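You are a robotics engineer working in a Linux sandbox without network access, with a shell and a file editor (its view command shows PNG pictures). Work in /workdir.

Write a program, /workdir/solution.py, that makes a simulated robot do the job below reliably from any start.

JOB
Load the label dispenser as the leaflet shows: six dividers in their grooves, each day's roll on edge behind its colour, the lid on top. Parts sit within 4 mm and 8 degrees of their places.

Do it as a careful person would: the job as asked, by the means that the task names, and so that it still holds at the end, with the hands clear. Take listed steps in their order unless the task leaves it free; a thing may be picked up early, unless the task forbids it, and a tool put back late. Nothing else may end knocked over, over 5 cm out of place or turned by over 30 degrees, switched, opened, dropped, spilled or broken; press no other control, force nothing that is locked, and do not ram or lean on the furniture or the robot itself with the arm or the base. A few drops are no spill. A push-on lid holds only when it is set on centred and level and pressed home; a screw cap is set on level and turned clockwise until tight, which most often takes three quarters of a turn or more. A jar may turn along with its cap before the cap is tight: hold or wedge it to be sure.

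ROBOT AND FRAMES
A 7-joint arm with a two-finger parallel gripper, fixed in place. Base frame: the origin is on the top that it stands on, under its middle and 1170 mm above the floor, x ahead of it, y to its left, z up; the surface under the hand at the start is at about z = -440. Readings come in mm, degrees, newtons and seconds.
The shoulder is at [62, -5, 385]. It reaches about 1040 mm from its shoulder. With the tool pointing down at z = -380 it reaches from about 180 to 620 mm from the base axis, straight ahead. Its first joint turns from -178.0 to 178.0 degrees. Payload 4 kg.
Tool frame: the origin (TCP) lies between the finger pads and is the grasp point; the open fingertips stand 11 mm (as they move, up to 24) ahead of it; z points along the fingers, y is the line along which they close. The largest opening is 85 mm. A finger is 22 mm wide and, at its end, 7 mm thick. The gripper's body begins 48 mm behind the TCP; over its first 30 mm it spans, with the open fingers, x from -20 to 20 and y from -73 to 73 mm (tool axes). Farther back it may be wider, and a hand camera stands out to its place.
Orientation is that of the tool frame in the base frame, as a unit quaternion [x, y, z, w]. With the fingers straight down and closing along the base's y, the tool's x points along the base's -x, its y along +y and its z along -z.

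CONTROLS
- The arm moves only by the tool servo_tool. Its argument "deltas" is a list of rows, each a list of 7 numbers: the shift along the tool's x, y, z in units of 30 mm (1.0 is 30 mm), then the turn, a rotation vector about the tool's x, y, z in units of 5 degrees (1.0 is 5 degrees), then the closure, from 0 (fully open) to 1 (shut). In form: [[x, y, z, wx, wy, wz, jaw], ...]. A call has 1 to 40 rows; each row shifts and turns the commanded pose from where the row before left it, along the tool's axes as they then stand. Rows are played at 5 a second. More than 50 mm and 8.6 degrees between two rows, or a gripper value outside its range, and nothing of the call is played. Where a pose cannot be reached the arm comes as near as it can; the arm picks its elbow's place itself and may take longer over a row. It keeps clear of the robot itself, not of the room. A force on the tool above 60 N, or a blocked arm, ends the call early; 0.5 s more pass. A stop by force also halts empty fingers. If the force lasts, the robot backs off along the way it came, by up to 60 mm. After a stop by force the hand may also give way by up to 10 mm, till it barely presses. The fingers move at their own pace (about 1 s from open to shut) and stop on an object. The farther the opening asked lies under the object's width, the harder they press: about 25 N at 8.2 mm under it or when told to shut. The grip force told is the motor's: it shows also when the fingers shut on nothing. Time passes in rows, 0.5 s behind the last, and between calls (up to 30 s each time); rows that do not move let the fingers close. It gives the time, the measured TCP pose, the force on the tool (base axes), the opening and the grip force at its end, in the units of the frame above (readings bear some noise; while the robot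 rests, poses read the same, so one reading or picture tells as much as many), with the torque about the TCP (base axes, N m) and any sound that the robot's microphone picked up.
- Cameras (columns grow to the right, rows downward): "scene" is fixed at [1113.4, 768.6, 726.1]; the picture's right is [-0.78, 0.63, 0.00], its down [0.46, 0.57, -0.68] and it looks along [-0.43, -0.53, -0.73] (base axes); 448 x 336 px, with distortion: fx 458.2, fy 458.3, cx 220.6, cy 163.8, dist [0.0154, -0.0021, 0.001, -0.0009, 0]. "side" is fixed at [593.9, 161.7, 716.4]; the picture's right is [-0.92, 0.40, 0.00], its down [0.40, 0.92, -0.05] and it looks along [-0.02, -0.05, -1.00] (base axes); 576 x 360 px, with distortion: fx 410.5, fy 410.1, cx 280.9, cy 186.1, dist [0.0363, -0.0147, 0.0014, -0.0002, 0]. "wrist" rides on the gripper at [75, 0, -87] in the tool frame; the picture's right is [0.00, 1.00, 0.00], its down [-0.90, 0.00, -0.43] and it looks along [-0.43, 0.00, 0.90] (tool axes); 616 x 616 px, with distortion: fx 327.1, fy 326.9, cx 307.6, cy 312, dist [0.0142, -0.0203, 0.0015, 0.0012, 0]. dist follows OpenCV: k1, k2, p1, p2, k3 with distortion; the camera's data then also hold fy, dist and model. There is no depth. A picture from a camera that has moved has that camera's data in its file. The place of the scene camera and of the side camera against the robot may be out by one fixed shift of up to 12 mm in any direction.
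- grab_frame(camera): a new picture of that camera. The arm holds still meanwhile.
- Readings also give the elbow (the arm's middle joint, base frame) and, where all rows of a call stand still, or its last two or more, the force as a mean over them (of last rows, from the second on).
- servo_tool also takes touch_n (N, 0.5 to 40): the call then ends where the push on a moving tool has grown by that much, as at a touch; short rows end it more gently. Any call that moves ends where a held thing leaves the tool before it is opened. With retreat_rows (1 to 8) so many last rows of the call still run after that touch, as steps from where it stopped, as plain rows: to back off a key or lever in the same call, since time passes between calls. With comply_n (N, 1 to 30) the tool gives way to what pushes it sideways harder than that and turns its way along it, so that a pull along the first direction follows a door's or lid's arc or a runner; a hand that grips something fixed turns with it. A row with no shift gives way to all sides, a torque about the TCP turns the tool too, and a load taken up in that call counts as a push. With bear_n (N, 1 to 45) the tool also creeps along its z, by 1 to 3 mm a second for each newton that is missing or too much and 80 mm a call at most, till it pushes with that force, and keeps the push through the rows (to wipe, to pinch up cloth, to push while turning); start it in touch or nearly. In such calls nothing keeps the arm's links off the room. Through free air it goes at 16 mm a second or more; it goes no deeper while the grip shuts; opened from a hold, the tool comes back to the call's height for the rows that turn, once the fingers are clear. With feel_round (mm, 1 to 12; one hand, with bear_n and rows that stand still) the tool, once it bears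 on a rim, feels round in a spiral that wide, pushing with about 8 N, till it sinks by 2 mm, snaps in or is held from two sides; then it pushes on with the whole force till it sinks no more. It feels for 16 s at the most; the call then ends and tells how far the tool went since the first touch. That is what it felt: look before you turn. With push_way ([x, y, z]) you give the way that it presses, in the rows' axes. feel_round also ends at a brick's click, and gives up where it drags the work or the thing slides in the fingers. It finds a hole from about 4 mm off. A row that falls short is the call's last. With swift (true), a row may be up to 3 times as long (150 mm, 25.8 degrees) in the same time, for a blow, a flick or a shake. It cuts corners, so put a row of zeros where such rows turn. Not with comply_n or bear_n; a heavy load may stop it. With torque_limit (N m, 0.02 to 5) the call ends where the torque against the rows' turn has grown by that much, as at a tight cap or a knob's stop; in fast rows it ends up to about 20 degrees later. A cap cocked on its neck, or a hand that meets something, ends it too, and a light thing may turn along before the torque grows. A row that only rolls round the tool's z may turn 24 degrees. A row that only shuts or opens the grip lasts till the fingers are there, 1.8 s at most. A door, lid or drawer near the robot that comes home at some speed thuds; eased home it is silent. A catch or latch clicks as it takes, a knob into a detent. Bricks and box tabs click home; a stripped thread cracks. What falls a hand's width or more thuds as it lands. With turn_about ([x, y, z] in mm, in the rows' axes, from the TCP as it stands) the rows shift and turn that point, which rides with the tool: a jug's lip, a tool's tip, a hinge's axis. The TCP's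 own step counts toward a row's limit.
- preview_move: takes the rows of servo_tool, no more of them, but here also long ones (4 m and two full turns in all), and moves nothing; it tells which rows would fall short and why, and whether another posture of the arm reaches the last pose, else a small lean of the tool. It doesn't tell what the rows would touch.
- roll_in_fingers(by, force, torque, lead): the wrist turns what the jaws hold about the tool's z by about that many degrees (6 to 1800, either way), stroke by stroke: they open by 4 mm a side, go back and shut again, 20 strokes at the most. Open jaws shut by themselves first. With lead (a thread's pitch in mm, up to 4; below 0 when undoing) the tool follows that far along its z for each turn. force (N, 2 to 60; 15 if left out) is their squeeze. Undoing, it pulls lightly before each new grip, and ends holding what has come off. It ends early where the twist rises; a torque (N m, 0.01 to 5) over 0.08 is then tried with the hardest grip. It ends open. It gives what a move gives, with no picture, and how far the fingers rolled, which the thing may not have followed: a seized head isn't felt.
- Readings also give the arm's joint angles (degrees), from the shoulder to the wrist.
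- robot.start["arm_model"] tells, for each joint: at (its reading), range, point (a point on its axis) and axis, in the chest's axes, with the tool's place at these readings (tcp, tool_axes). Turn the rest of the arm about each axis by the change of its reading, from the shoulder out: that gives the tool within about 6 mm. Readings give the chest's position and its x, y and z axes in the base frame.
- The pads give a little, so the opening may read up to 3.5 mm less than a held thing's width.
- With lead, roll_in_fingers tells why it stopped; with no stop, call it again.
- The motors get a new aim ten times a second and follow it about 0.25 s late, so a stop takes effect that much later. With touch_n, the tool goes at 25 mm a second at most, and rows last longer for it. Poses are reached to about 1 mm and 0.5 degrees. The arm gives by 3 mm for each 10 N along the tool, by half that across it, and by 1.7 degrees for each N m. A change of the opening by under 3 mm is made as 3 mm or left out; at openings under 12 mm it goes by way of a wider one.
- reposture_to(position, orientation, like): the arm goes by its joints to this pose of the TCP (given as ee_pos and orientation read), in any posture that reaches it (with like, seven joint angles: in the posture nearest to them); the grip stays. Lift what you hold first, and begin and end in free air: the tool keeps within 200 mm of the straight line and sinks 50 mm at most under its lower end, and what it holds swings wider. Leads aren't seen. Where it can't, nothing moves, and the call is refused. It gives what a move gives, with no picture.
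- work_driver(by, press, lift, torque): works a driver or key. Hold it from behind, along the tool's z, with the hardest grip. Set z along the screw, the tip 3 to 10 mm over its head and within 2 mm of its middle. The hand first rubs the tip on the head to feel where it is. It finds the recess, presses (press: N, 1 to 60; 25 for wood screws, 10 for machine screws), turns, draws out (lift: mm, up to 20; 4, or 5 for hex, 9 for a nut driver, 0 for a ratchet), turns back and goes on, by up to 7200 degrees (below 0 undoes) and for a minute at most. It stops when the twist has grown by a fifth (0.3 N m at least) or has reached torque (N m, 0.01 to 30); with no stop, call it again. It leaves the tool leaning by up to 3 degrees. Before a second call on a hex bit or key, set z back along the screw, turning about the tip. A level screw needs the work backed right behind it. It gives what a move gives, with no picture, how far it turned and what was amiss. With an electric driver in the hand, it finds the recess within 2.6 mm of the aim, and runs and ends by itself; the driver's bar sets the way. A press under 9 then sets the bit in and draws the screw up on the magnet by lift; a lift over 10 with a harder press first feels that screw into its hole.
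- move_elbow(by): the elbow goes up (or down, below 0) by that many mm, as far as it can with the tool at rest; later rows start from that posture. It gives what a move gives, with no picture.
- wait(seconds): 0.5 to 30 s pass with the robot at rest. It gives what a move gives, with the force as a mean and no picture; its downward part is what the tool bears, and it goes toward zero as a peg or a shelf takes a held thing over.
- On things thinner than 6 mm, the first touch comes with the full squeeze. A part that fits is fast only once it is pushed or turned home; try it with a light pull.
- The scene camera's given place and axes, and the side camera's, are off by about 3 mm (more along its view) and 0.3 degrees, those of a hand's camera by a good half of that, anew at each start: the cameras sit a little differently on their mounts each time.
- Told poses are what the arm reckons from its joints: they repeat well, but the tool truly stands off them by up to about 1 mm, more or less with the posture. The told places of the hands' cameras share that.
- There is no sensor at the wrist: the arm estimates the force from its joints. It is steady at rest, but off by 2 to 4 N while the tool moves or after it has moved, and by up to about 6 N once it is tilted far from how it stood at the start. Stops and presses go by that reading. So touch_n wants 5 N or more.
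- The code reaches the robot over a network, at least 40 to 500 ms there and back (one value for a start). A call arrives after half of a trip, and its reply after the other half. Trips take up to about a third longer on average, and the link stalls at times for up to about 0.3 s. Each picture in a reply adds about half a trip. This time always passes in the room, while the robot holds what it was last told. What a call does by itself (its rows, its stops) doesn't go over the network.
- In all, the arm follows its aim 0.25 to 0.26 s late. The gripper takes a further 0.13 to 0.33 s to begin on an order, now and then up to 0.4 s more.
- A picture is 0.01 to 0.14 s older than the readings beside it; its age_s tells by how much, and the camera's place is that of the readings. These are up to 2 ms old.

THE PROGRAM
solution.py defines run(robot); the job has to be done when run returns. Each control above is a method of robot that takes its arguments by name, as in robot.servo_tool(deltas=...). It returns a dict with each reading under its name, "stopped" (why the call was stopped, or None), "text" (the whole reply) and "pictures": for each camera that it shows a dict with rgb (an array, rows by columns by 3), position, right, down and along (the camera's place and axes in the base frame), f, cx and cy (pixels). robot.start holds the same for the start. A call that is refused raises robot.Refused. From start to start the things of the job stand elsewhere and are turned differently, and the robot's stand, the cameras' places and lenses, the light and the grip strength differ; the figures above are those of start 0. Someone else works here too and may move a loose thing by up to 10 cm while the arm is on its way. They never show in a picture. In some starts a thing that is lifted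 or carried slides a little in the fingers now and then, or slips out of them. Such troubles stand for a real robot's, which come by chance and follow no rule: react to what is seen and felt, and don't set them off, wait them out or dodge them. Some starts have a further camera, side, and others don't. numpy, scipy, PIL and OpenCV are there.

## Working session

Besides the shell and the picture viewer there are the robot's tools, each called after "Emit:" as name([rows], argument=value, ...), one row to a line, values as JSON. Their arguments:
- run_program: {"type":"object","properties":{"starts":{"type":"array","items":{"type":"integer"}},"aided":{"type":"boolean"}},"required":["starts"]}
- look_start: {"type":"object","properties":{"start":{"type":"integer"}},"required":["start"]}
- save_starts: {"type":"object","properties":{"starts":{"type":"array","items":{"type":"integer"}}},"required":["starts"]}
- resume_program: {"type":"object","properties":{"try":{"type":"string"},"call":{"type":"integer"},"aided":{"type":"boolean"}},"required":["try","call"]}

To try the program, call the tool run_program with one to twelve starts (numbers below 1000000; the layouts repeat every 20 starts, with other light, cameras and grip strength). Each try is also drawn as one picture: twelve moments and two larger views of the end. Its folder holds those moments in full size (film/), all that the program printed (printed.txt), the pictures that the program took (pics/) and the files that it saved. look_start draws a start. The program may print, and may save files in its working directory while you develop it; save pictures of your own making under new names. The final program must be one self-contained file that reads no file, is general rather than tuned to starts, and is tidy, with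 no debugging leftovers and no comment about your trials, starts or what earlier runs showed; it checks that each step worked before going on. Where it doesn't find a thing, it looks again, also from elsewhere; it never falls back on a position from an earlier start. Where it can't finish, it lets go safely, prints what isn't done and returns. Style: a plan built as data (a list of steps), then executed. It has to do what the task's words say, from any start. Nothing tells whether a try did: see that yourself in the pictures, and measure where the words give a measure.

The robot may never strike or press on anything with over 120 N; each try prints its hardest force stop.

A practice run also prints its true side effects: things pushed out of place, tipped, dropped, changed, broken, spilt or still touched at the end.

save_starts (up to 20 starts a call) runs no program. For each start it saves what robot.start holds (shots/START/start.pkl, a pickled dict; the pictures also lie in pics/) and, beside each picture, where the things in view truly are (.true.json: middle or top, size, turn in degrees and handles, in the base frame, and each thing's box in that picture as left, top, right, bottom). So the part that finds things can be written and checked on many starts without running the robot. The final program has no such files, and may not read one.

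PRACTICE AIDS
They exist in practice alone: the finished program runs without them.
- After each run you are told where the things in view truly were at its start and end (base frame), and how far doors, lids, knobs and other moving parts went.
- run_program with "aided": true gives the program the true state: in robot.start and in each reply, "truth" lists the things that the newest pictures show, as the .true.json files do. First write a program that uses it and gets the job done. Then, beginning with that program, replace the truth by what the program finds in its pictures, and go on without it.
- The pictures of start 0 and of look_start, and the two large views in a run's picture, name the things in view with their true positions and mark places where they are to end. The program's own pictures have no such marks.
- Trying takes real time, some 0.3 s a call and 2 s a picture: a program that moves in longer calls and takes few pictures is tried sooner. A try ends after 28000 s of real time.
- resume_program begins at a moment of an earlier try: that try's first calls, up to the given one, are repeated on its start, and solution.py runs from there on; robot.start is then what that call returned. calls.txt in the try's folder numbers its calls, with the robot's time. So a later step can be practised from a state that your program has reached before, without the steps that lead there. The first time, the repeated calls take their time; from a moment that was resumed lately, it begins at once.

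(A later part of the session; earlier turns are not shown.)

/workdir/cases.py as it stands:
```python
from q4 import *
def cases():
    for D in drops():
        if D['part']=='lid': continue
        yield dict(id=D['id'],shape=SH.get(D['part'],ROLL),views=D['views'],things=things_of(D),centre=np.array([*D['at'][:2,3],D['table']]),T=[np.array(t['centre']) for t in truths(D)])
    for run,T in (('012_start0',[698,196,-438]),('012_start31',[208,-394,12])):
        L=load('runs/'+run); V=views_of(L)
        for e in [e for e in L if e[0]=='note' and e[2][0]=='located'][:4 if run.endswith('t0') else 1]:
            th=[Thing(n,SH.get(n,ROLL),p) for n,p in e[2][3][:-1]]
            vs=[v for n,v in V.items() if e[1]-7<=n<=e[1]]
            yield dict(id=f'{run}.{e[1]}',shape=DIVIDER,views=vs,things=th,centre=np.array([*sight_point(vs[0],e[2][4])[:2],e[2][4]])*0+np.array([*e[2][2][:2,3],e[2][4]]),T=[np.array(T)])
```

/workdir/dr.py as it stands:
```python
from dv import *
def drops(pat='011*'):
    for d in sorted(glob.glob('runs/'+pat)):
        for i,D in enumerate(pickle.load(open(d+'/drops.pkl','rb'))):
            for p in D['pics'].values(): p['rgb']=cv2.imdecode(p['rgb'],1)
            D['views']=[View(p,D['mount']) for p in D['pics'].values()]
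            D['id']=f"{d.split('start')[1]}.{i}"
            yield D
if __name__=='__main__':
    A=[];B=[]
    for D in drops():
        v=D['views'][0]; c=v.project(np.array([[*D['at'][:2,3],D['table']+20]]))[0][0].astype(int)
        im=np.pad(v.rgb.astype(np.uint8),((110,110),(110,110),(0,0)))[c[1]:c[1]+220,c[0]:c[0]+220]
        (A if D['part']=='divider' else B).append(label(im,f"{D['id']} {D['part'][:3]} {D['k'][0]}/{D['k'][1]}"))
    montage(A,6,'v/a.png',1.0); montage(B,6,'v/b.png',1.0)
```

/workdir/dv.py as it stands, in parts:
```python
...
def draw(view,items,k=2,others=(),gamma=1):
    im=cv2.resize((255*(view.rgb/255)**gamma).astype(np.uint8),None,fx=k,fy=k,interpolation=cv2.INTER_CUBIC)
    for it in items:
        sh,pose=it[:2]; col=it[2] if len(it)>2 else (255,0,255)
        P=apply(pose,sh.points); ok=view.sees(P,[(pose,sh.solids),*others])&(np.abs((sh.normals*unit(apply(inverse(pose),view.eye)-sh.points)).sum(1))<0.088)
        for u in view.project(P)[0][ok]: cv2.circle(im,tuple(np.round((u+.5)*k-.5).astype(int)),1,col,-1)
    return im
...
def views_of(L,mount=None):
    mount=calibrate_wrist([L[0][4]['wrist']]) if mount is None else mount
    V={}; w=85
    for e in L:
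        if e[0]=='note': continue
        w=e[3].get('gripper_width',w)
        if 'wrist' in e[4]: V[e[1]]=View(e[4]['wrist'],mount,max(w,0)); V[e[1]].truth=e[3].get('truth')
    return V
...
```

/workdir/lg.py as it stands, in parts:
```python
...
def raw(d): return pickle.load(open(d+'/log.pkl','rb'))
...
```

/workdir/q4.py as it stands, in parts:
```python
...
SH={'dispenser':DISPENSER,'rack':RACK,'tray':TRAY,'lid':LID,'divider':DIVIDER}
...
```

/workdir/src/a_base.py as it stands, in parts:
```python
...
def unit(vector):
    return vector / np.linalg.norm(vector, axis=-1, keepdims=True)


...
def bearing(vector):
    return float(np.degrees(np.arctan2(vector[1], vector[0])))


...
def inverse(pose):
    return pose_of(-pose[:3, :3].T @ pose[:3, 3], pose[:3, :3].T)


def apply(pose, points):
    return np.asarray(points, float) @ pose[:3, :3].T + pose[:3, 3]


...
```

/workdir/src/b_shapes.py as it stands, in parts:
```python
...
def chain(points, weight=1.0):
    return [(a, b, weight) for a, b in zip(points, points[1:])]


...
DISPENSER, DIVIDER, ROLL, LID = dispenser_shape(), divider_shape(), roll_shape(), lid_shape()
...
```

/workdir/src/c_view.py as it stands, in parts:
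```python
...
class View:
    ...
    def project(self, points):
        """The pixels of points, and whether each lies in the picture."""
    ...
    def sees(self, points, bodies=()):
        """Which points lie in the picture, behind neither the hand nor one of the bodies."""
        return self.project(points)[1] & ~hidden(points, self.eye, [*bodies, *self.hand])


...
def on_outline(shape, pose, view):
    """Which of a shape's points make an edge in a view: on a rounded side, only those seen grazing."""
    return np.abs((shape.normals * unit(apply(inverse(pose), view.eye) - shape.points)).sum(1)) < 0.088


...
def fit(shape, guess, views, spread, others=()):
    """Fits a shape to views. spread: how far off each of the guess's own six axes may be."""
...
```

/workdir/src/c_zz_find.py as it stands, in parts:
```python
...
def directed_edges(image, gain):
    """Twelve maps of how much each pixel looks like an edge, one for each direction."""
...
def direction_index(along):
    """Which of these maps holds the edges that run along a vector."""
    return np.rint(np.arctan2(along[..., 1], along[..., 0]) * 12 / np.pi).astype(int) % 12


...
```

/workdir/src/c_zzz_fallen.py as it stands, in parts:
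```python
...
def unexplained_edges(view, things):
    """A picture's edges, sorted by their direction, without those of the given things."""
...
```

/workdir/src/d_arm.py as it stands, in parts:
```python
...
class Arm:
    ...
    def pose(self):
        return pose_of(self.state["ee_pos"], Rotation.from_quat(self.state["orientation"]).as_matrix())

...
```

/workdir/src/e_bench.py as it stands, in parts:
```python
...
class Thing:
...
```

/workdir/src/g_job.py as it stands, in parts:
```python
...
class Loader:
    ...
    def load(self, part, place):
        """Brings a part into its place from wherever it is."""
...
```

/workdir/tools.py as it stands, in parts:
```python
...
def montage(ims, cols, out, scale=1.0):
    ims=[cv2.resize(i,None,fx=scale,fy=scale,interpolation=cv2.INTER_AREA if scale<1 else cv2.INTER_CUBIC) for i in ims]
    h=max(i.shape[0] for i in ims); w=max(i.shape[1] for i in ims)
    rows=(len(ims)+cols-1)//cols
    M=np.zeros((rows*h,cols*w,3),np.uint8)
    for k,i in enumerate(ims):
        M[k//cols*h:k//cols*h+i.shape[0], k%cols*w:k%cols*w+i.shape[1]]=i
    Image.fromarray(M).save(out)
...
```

View /workdir/v/a.png

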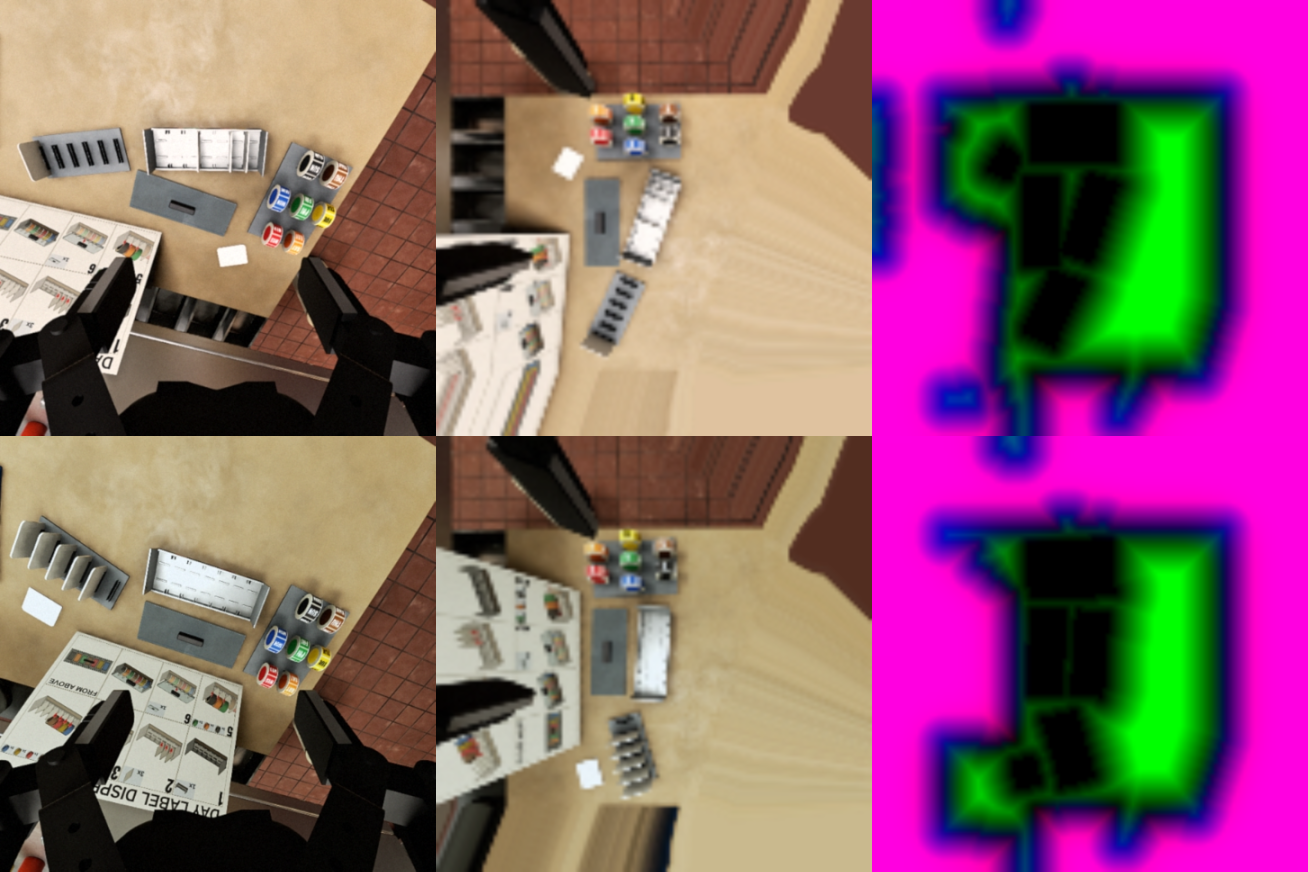

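View /workdir/v/b.png

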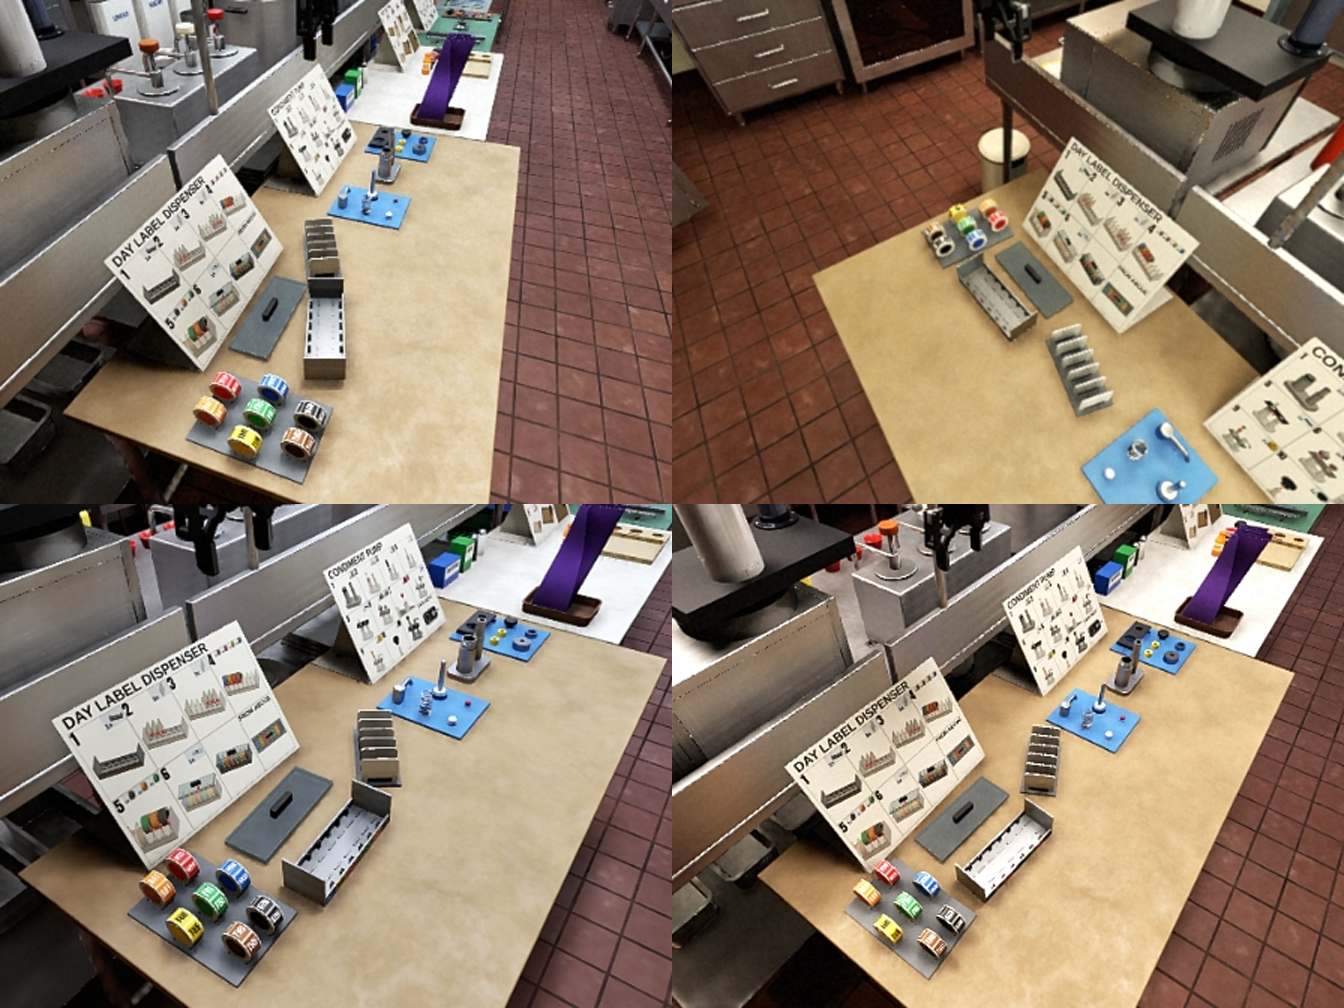

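```bash
cd /workdir && python - <<'P'
from lg import *
def J(r): return np.array([v for k,v in r.items() if 'joint' in k and 'angle' in k][0])
for d in ['runs/012_start32','runs/010_start30','runs/010_start41','runs/012_start23','runs/013_start31','runs/013_start7']:
    L=[e for e in raw(d) if e[0] in('servo_tool','start')]
    if d.endswith('32'): print([k for k in L[1][3]])
    Q=np.array([J(e[3]) for e in L]); B=np.array([bearing(e[3]['ee_pos']) for e in L])
    print(d,'min',Q.min(0).round(),'max',Q.max(0).round(),'q1-b',np.percentile(Q[:,0]-B,[0,10,50,90,100]).round())
L=[e for e in raw('runs/013_start31') if e[0] in('servo_tool',)]
for e in L:
    if 335<e[1]<380: print(e[1],np.round(e[3]['ee_pos']),J(e[3]).round(),np.round(e[3]['elbow']))
print(raw('runs/013_start31')[0][3]['arm_model'])
P
```

```text
['stopped', 'text', 'time_s', 'ee_pos', 'orientation', 'wrist_force', 'moment', 'gripper_width', 'finger_force', 'joint angles', 'elbow', "joints allow a turn about the tool's z of", 'chest position', 'chest axes']
runs/012_start32 min [ -82.   -6.  -68.   80.  -47.  -10. -113.] max [ 31.  59.  35. 143.  40.  81. 137.] q1-b [-49. -12.  -2.  19.  29.]
runs/010_start30 min [ -73.   -5.  -17.   78.  -74.  -14. -136.] max [ 33.  59.  62. 142.   1.  82. 102.] q1-b [-16.  -6.   9.  28.  37.]
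runs/010_start41 min [-91.  -3. -57.  75.  -8. -10. -47.] max [ 13.  64.  17. 142.  36.  82. 138.] q1-b [-43. -20. -10.  -3.   3.]
runs/012_start23 min [ -57.   34.  -20.   22.  -34.  -22. -136.] max [ 41. 123.  29. 131.  32.  49.  14.] q1-b [-13.  -7.  -2.   5.  17.]
runs/013_start31 min [-175.  -88.  -98.   51.  -72.   -4. -164.] max [132.  98. 151. 144. 132. 118. 154.] q1-b [-134.  -44.   -6.  139.  164.]
runs/013_start7 min [-102.  -28.  -55.   75.  -71.  -20. -135.] max [101.  76. 135. 144.  29.  89. 125.] q1-b [-51. -29.   3.  44. 140.]
337 [  82. -597.   52.] [-105.   74.  -11.   51.  -16.   71.  -52.] [ -49. -390.  498.]
338 [ 102. -590.   16.] [-103.   77.  -11.   53.  -17.   66.  -52.] [ -40. -397.  481.]
339 [ 103. -590.   15.] [-103.   77.  -11.   53.  -17.   66.  -52.] [ -40. -397.  481.]
340 [ 101. -590.   18.] [-104.   77.  -11.   53.  -17.   67.  -52.] [ -41. -397.  482.]
341 [ 101. -591.   19.] [-103.   77.  -10.   53.  -17.   67.  -52.] [ -40. -397.  482.]
342 [ 100. -590.   40.] [-104.   74.  -10.   54.  -17.   68.  -52.] [ -40. -392.  500.]
343 [ 237. -398.   68.] [-135.   95.  -63.   94.   24.   47.  100.] [-244. -290.  357.]
345 [ 234. -399.   43.] [-135.   97.  -62.   92.   25.   47.  102.] [-241. -291.  340.]
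346 [ 235. -398.   29.] [-134.   98.  -61.   91.   26.   47.  103.] [-239. -291.  329.]
347 [ 235. -398.   29.] [-134.   98.  -61.   91.   26.   47.  103.] [-239. -291.  329.]
348 [ 189. -411.   57.] [-138.   95.  -62.   88.   24.   54.  104.] [-259. -273.  352.]
349 [ 254. -217.  432.] [-145.  -16.  -76.  102.  -16.   82.   24.] [155.  78. 788.]
351 [468.  -8. 432.] [-134.  -33.  -95.   84.  -33.   92.   18.] [214. 176. 735.]
353 [ 182. -292.  433.] [-175.  -18.  -84.   99.  -18.   82.   12.] [194.  22. 783.]
354 [ 254. -216.  432.] [-144.  -15.  -76.  102.  -15.   82.   23.] [150.  77. 789.]
356 [468.  -8. 433.] [-134.  -32.  -96.   84.  -32.   92.   17.] [211. 172. 738.]
358 [ 182. -290.  433.] [-175.  -16.  -86.   99.  -17.   82.   11.] [184.  22. 787.]
359 [ 255. -216.  432.] [-143.  -13.  -78.  102.  -13.   81.   20.] [134.  68. 793.]
361 [468.  -8. 432.] [-135.  -31.  -98.   84.  -31.   91.   16.] [209. 167. 742.]
363 [  62. -407.  432.] [-129.   22.  -57.   85.   19.   83.  -36.] [ -42. -113.  777.]
365 [ 375. -351.  432.] [-82.  35. -65.  72.  32.  91. -26.] [  84. -237.  732.]
367 [ 264. -374.  312.] [-99.  33. -58.  97.  30.  67. -46.] [  16. -220.  741.]
369 [ 326. -278.  203.] [-85.  41. -58. 114.  46.  51. -44.] [  78. -273.  705.]
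371 [ 280. -453.  202.] [-92.  50. -51.  90.  43.  61. -34.] [  38. -317.  660.]
373 [ 115. -381.  203.] [-117.   38.  -52.  113.   40.   48.  -39.] [ -64. -225.  718.]
375 [ 252. -213.  159.] [-82.  35. -46. 134.  51.  31. -70.] [  85. -234.  734.]
377 [ 252. -393.  107.] [-90.  52. -41. 107.  50.  42. -54.] [  50. -328.  648.]
378 [ 252. -392.   56.] [-88.  57. -36. 107.  56.  36. -59.] [  69. -350.  618.]
379 [ 252. -392.   56.] [-88.  57. -36. 107.  56.  36. -59.] [  69. -350.  618.]
{'at': [38.33, 46.78, 81.51, 86.25, -46.26, 86.46, -136.86], 'range': [[-175.0, 175.0], [-126.0, 126.0], [-175.0, 175.0], [2.0, 145.0], [-175.0, 175.0], [-117.0, 117.0], [-175.0, 175.0]], 'point': [[60.0, 0.0, -128.3], [63.3, -4.2, 0.0], [187.6, 85.9, 144.1], [310.6, 184.4, 283.6], [465.3, 45.6, 266.0], [542.6, -26.5, 259.3], [542.7, -26.2, 91.9]], 'axis': [[0.0, 0.0, 1.0], [-0.6202, 0.7844, 0.0], [-0.5716, -0.4519, -0.6848], [0.4398, 0.5358, -0.7207], [-0.7286, 0.6821, 0.0625], [0.6834, 0.73, 0.0004], [0.0003, -0.0009, 1.0]], 'slides': [False, False, False, False, False, False, False], 'tcp': [542.6, -26.1, -50.2], 'tool_axes': [[-1.0, -0.0005, 0.0003], [-0.0005, 1.0, 0.0008], [-0.0003, 0.0009, -1.0]]}
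```

```bash
cd /workdir && python - <<'P'
from q4 import *
L=load('runs/013_start7'); V=views_of(L)
e=[e for e in L if e[0]=='note' and e[2][0]=='located' and e[1]==342][0]
th=[Thing(k,SH.get(k,ROLL),p) for k,p in e[2][3][:-1]]
print([(x[1],round(x[2][2],2),x[2][3][:3,3].round().tolist()) for x in L if x[0]=='note' and x[2][0]=='sighting' and 309<x[1]<=342 and x[2][2]>.75])
n=[x[1] for x in L if x[0]=='note' and x[2][0]=='sighting' and 309<x[1]<=342 and np.allclose(x[2][3],e[2][2])][0]
vs=[v for k,v in V.items() if k<=n][-4:]
B=[(t.pose,t.shape.solids) for t in th]
f=fit(DIVIDER,e[2][2],vs,(1,1,1,1,1,1),B); print(f.merit,f.count)
ims=[]
for v in vs:
    c=v.project(e[2][2][None,:3,3])[0][0].astype(int)*2
    im=np.pad(draw(v,[(DIVIDER,e[2][2])],2,B),((160,160),(160,160),(0,0)))[c[1]:c[1]+320,c[0]:c[0]+320]; ims.append(im)
montage(ims,4,'v/a.png',1)
P
```

```text
[(326, np.float64(0.95), [280.0, -293.0, 44.0]), (326, np.float64(0.93), [280.0, -293.0, 44.0]), (326, np.float64(0.93), [280.0, -293.0, 44.0]), (326, np.float64(0.89), [280.0, -293.0, 44.0]), (326, np.float64(0.86), [281.0, -293.0, 44.0]), (326, np.float64(0.81), [281.0, -293.0, 43.0]), (342, np.float64(0.85), [301.0, -133.0, 51.0]), (342, np.float64(0.82), [301.0, -132.0, 53.0]), (342, np.float64(0.75), [301.0, -126.0, 54.0])]
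0.6224771283296904 569
```

View /workdir/v/a.png

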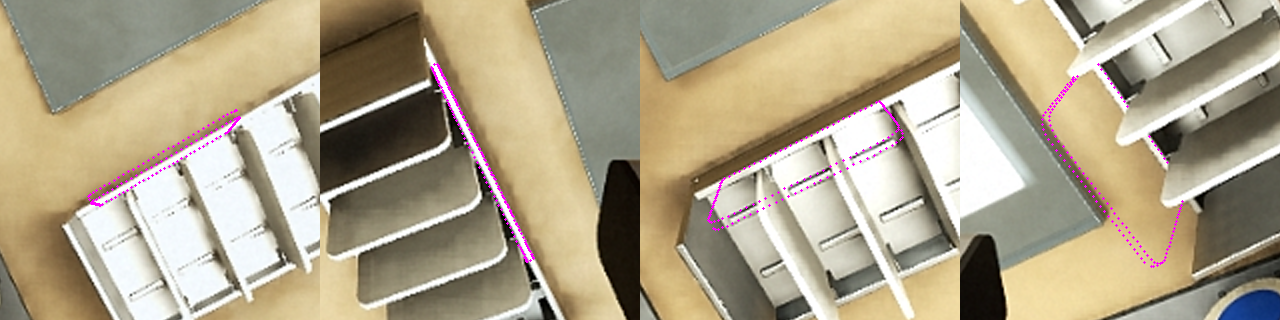

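```bash
cd /workdir && cat > q10.py <<'P'
from cases import *
R={**pickle.load(open('v/q7_0.pkl','rb')),**pickle.load(open('v/q7_1.pkl','rb'))}
FACE=np.array([(0,y,z) for y in np.arange(-30,31,3.) for z in np.arange(-24,25,3.)])
def feats(shape,pose,views,maps,raws,bodies):
    own=[];ins=[]
    for v,m,r in zip(views,maps,raws):
        P=apply(pose,shape.points); ok=v.sees(P,[*bodies,(pose,shape.solids)])&on_outline(shape,pose,v)
        px=v.project(P[ok])[0]; idx=direction_index(v.project(P[ok]+shape.tangents[ok]@pose[:3,:3].T)[0]-px)
        c,rr=np.rint(px).astype(int).T; own+=list(m[idx,rr,c])
        if shape is DIVIDER and abs(unit(apply(inverse(pose),v.eye))[0])>.25:
            P=apply(pose,FACE); c,rr=np.rint(v.project(P[v.sees(P,bodies)])[0]).astype(int).T; ins+=list(r[rr,c])
    return np.mean(own) if own else 0, np.mean(ins) if ins else 0
def more():
    for run in ('013_start7','013_start5','013_start3','013_start31'):
        L=load('runs/'+run); V=views_of(L); seen=set()
        for e in [e for e in L if e[0]=='note' and e[2][0]=='located']:
            th=[Thing(k,SH.get(k,ROLL),p) for k,p in e[2][3][:-1]]
            n=[x[1] for x in L if x[0]=='note' and x[2][0]=='sighting' and x[1]<=e[1] and np.allclose(x[2][3],e[2][2])][-1]
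            key=tuple((e[2][2][:3,3]/10).round())
            if key in seen: continue
            seen.add(key)
            vs=[v for k,v in V.items() if k<=n][-4:]
            T=[np.array(t['centre']) for v in vs for t in v.truth if t['name']=='divider' and min(np.linalg.norm(x.position-t['centre']) for x in th)>3]
            B=[(t.pose,t.shape.solids) for t in th]
            S=[x[2][3] for x in L if x[0]=='note' and x[2][0]=='sighting' and x[1]==n]
            i=f'{run}.{n}'; R[i]=[(0,p,fit(DIVIDER,p,vs,np.full(6,.01),B).merit,0) for p in S[:1]+S[-6:]]
            yield dict(id=i,shape=DIVIDER,views=vs,things=th,centre=np.array([0,0,e[2][4]]),T=T)
for C in itertools.chain(cases(),more()):
    things,views=C['things'],C['views']
    bodies=[(t.pose,t.shape.solids) for t in things]
    maps=[unexplained_edges(v,things) for v in views]
    raws=[directed_edges(cv2.GaussianBlur(v.rgb,(0,0),0.7),1.2).max(0) for v in views]
    out=[(min([np.linalg.norm(pose[:3,3]-t) for t in C['T']],default=999),merit,*feats(C['shape'],pose,views,maps,raws,bodies)) for score,pose,merit,count in R[C['id']] if merit>.36]
    out.sort(key=lambda o:-(o[1]+o[2]-o[3]))
    fm=lambda o:'%.0f: %.2f+%.2f-%.2f'%o+'=%.2f'%(o[1]+o[2]-o[3])
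    print(C['id'],'D' if C['shape'] is DIVIDER else 'R',*[fm(o) for o in out if o[0]<5][:1],'| FALSE',*[fm(o) for o in out if o[0]>15][:1])
P
python q10.py
```

```text
0.0 D 2: 0.65+0.38-0.02=1.02 | FALSE 25: 0.55+0.13-0.18=0.50
0.1 D 0: 0.75+0.51-0.36=0.89 | FALSE 110: 0.45+0.37-0.17=0.65
0.2 D 1: 0.55+0.43-0.17=0.80 | FALSE 102: 0.45+0.36-0.17=0.65
0.3 R 1: 0.81+0.46-0.00=1.26 | FALSE 24: 0.40+0.23-0.00=0.63
11.0 D 2: 0.81+0.68-0.01=1.48 | FALSE 18: 0.37+0.28-0.04=0.60
11.1 D 2: 0.68+0.45-0.50=0.63 | FALSE 43: 0.49+0.29-0.41=0.36
11.2 D 1: 0.67+0.45-0.51=0.60 | FALSE
11.3 D 3: 0.53+0.44-0.09=0.88 | FALSE 23: 0.45+0.33-0.38=0.39
11.4 R 3: 0.74+0.43-0.00=1.17 | FALSE 17: 0.56+0.26-0.00=0.81
11.5 R 2: 0.65+0.58-0.00=1.23 | FALSE
11.6 R 2: 0.76+0.61-0.00=1.37 | FALSE 134: 0.67+0.59-0.00=1.26
11.7 R | FALSE 334: 0.80+0.61-0.00=1.41
11.8 R | FALSE 99: 0.80+0.61-0.00=1.41
11.9 R 2: 0.75+0.57-0.00=1.32 | FALSE 58: 0.78+0.60-0.00=1.38
12.0 D 1: 0.62+0.41-0.50=0.53 | FALSE
12.1 D 1: 0.57+0.53-0.00=1.09 | FALSE
12.2 R 1: 0.56+0.46-0.00=1.02 | FALSE 27: 0.36+0.24-0.00=0.61
12.3 R 2: 0.69+0.45-0.00=1.14 | FALSE 71: 0.58+0.51-0.00=1.09
12.4 R 1: 0.70+0.53-0.00=1.23 | FALSE
3.0 D 1: 0.73+0.51-0.30=0.94 | FALSE 15: 0.47+0.37-0.31=0.53
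3.1 D 1: 0.79+0.67-0.01=1.45 | FALSE
3.2 R | FALSE
3.3 R 1: 0.81+0.46-0.00=1.28 | FALSE 24: 0.39+0.23-0.00=0.62
3.4 R 2: 0.77+0.53-0.00=1.30 | FALSE
3.5 R 2: 0.67+0.53-0.00=1.20 | FALSE 49: 0.69+0.49-0.00=1.18
7.0 D 2: 0.66+0.55-0.03=1.18 | FALSE
7.1 D 2: 0.84+0.57-0.00=1.41 | FALSE
7.2 D 2: 0.82+0.63-0.02=1.42 | FALSE
7.3 D 2: 0.72+0.52-0.00=1.24 | FALSE 29: 0.41+0.26-0.47=0.21
7.4 R 1: 0.90+0.54-0.00=1.44 | FALSE 19: 0.55+0.28-0.00=0.82
7.5 R 2: 0.78+0.56-0.00=1.34 | FALSE 102: 0.90+0.51-0.00=1.41
7.6 R | FALSE 1074: 0.83+0.45-0.00=1.28
7.7 R 2: 0.84+0.53-0.00=1.38 | FALSE 66: 0.91+0.47-0.00=1.38
7.8 R | FALSE 1810: 0.86+0.57-0.00=1.43
9.0 D 1: 0.43+0.44-0.01=0.86 | FALSE 81: 0.39+0.15-0.49=0.05
9.1 D 2: 0.56+0.53-0.01=1.08 | FALSE
9.2 D 1: 0.41+0.38-0.01=0.79 | FALSE 70: 0.38+0.21-0.49=0.10
9.3 D 1: 0.67+0.50-0.32=0.85 | FALSE
9.4 D 2: 0.57+0.56-0.25=0.88 | FALSE 42: 0.37+0.19-0.45=0.11
9.5 D 2: 0.54+0.54-0.33=0.74 | FALSE
9.6 R | FALSE 2201: 0.53+0.24-0.00=0.77
9.7 R 2: 0.62+0.47-0.00=1.09 | FALSE 106: 0.56+0.41-0.00=0.97
9.8 R 1: 0.62+0.54-0.00=1.17 | FALSE
9.9 R 2: 0.70+0.58-0.00=1.28 | FALSE
012_start0.117 D | FALSE 257: 0.65+0.20-0.37=0.48
012_start0.140 D | FALSE 324: 0.44+0.36-0.16=0.64
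012_start0.165 D | FALSE 341: 0.55+0.40-0.25=0.69
012_start0.188 D | FALSE 340: 0.49+0.39-0.14=0.73
012_start31.94 D 2: 0.83+0.65-0.00=1.47 | FALSE 55: 0.39+0.27-0.35=0.31
013_start7.42 D 2: 0.69+0.34-0.00=1.03 | FALSE 59: 0.38+0.27-0.12=0.53
013_start7.72 D 1: 0.71+0.55-0.14=1.12 | FALSE 22: 0.37+0.37-0.14=0.60
013_start7.136 D 2: 0.66+0.44-0.01=1.08 | FALSE 61: 0.49+0.27-0.23=0.54
013_start7.228 D 1: 0.73+0.46-0.07=1.13 | FALSE 53: 0.43+0.24-0.25=0.42
013_start7.342 D | FALSE 162: 0.62+0.08-0.18=0.52
013_start7.366 D | FALSE 148: 0.42+0.33-0.10=0.65
013_start7.414 D | FALSE 83: 0.50+0.35-0.20=0.65
013_start5.40 D 1: 0.62+0.48-0.01=1.09 | FALSE 55: 0.50+0.16-0.51=0.15
013_start5.68 D 2: 0.86+0.71-0.01=1.55 | FALSE
013_start5.185 D 1: 0.74+0.47-0.25=0.96 | FALSE 17: 0.38+0.29-0.30=0.36
013_start5.229 D 1: 0.80+0.58-0.03=1.35 | FALSE 36: 0.48+0.35-0.29=0.54
013_start5.369 D 1: 0.80+0.56-0.11=1.24 | FALSE 35: 0.38+0.18-0.35=0.21
013_start5.393 D 2: 0.81+0.56-0.12=1.25 | FALSE
013_start3.80 D 2: 0.73+0.60-0.01=1.32 | FALSE
013_start3.196 D 1: 0.82+0.67-0.01=1.48 | FALSE
013_start3.224 D 3: 0.81+0.67-0.02=1.46 | FALSE 102: 0.43+0.11-0.00=0.54
013_start3.299 D 3: 0.77+0.66-0.01=1.41 | FALSE 83: 0.42+0.12-0.12=0.43
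013_start3.325 D 3: 0.75+0.69-0.01=1.42 | FALSE
013_start3.363 D 1: 0.84+0.53-0.04=1.32 | FALSE 18: 0.38+0.23-0.14=0.47
013_start31.62 D 2: 0.72+0.49-0.01=1.20 | FALSE 52: 0.52+0.23-0.64=0.11
013_start31.92 D 1: 0.72+0.56-0.20=1.07 | FALSE
013_start31.141 D 2: 0.75+0.65-0.03=1.37 | FALSE
013_start31.169 D 2: 0.81+0.67-0.01=1.48 | FALSE
013_start31.200 D 3: 0.82+0.62-0.00=1.43 | FALSE 69: 0.45+0.28-0.00=0.72
013_start31.235 D 2: 0.72+0.54-0.18=1.09 | FALSE 15: 0.36+0.34-0.26=0.44
013_start31.334 D 3: 0.80+0.65-0.00=1.44 | FALSE 151: 0.51+0.22-0.38=0.35
013_start31.374 D 2: 0.65+0.51-0.15=1.01 | FALSE
```

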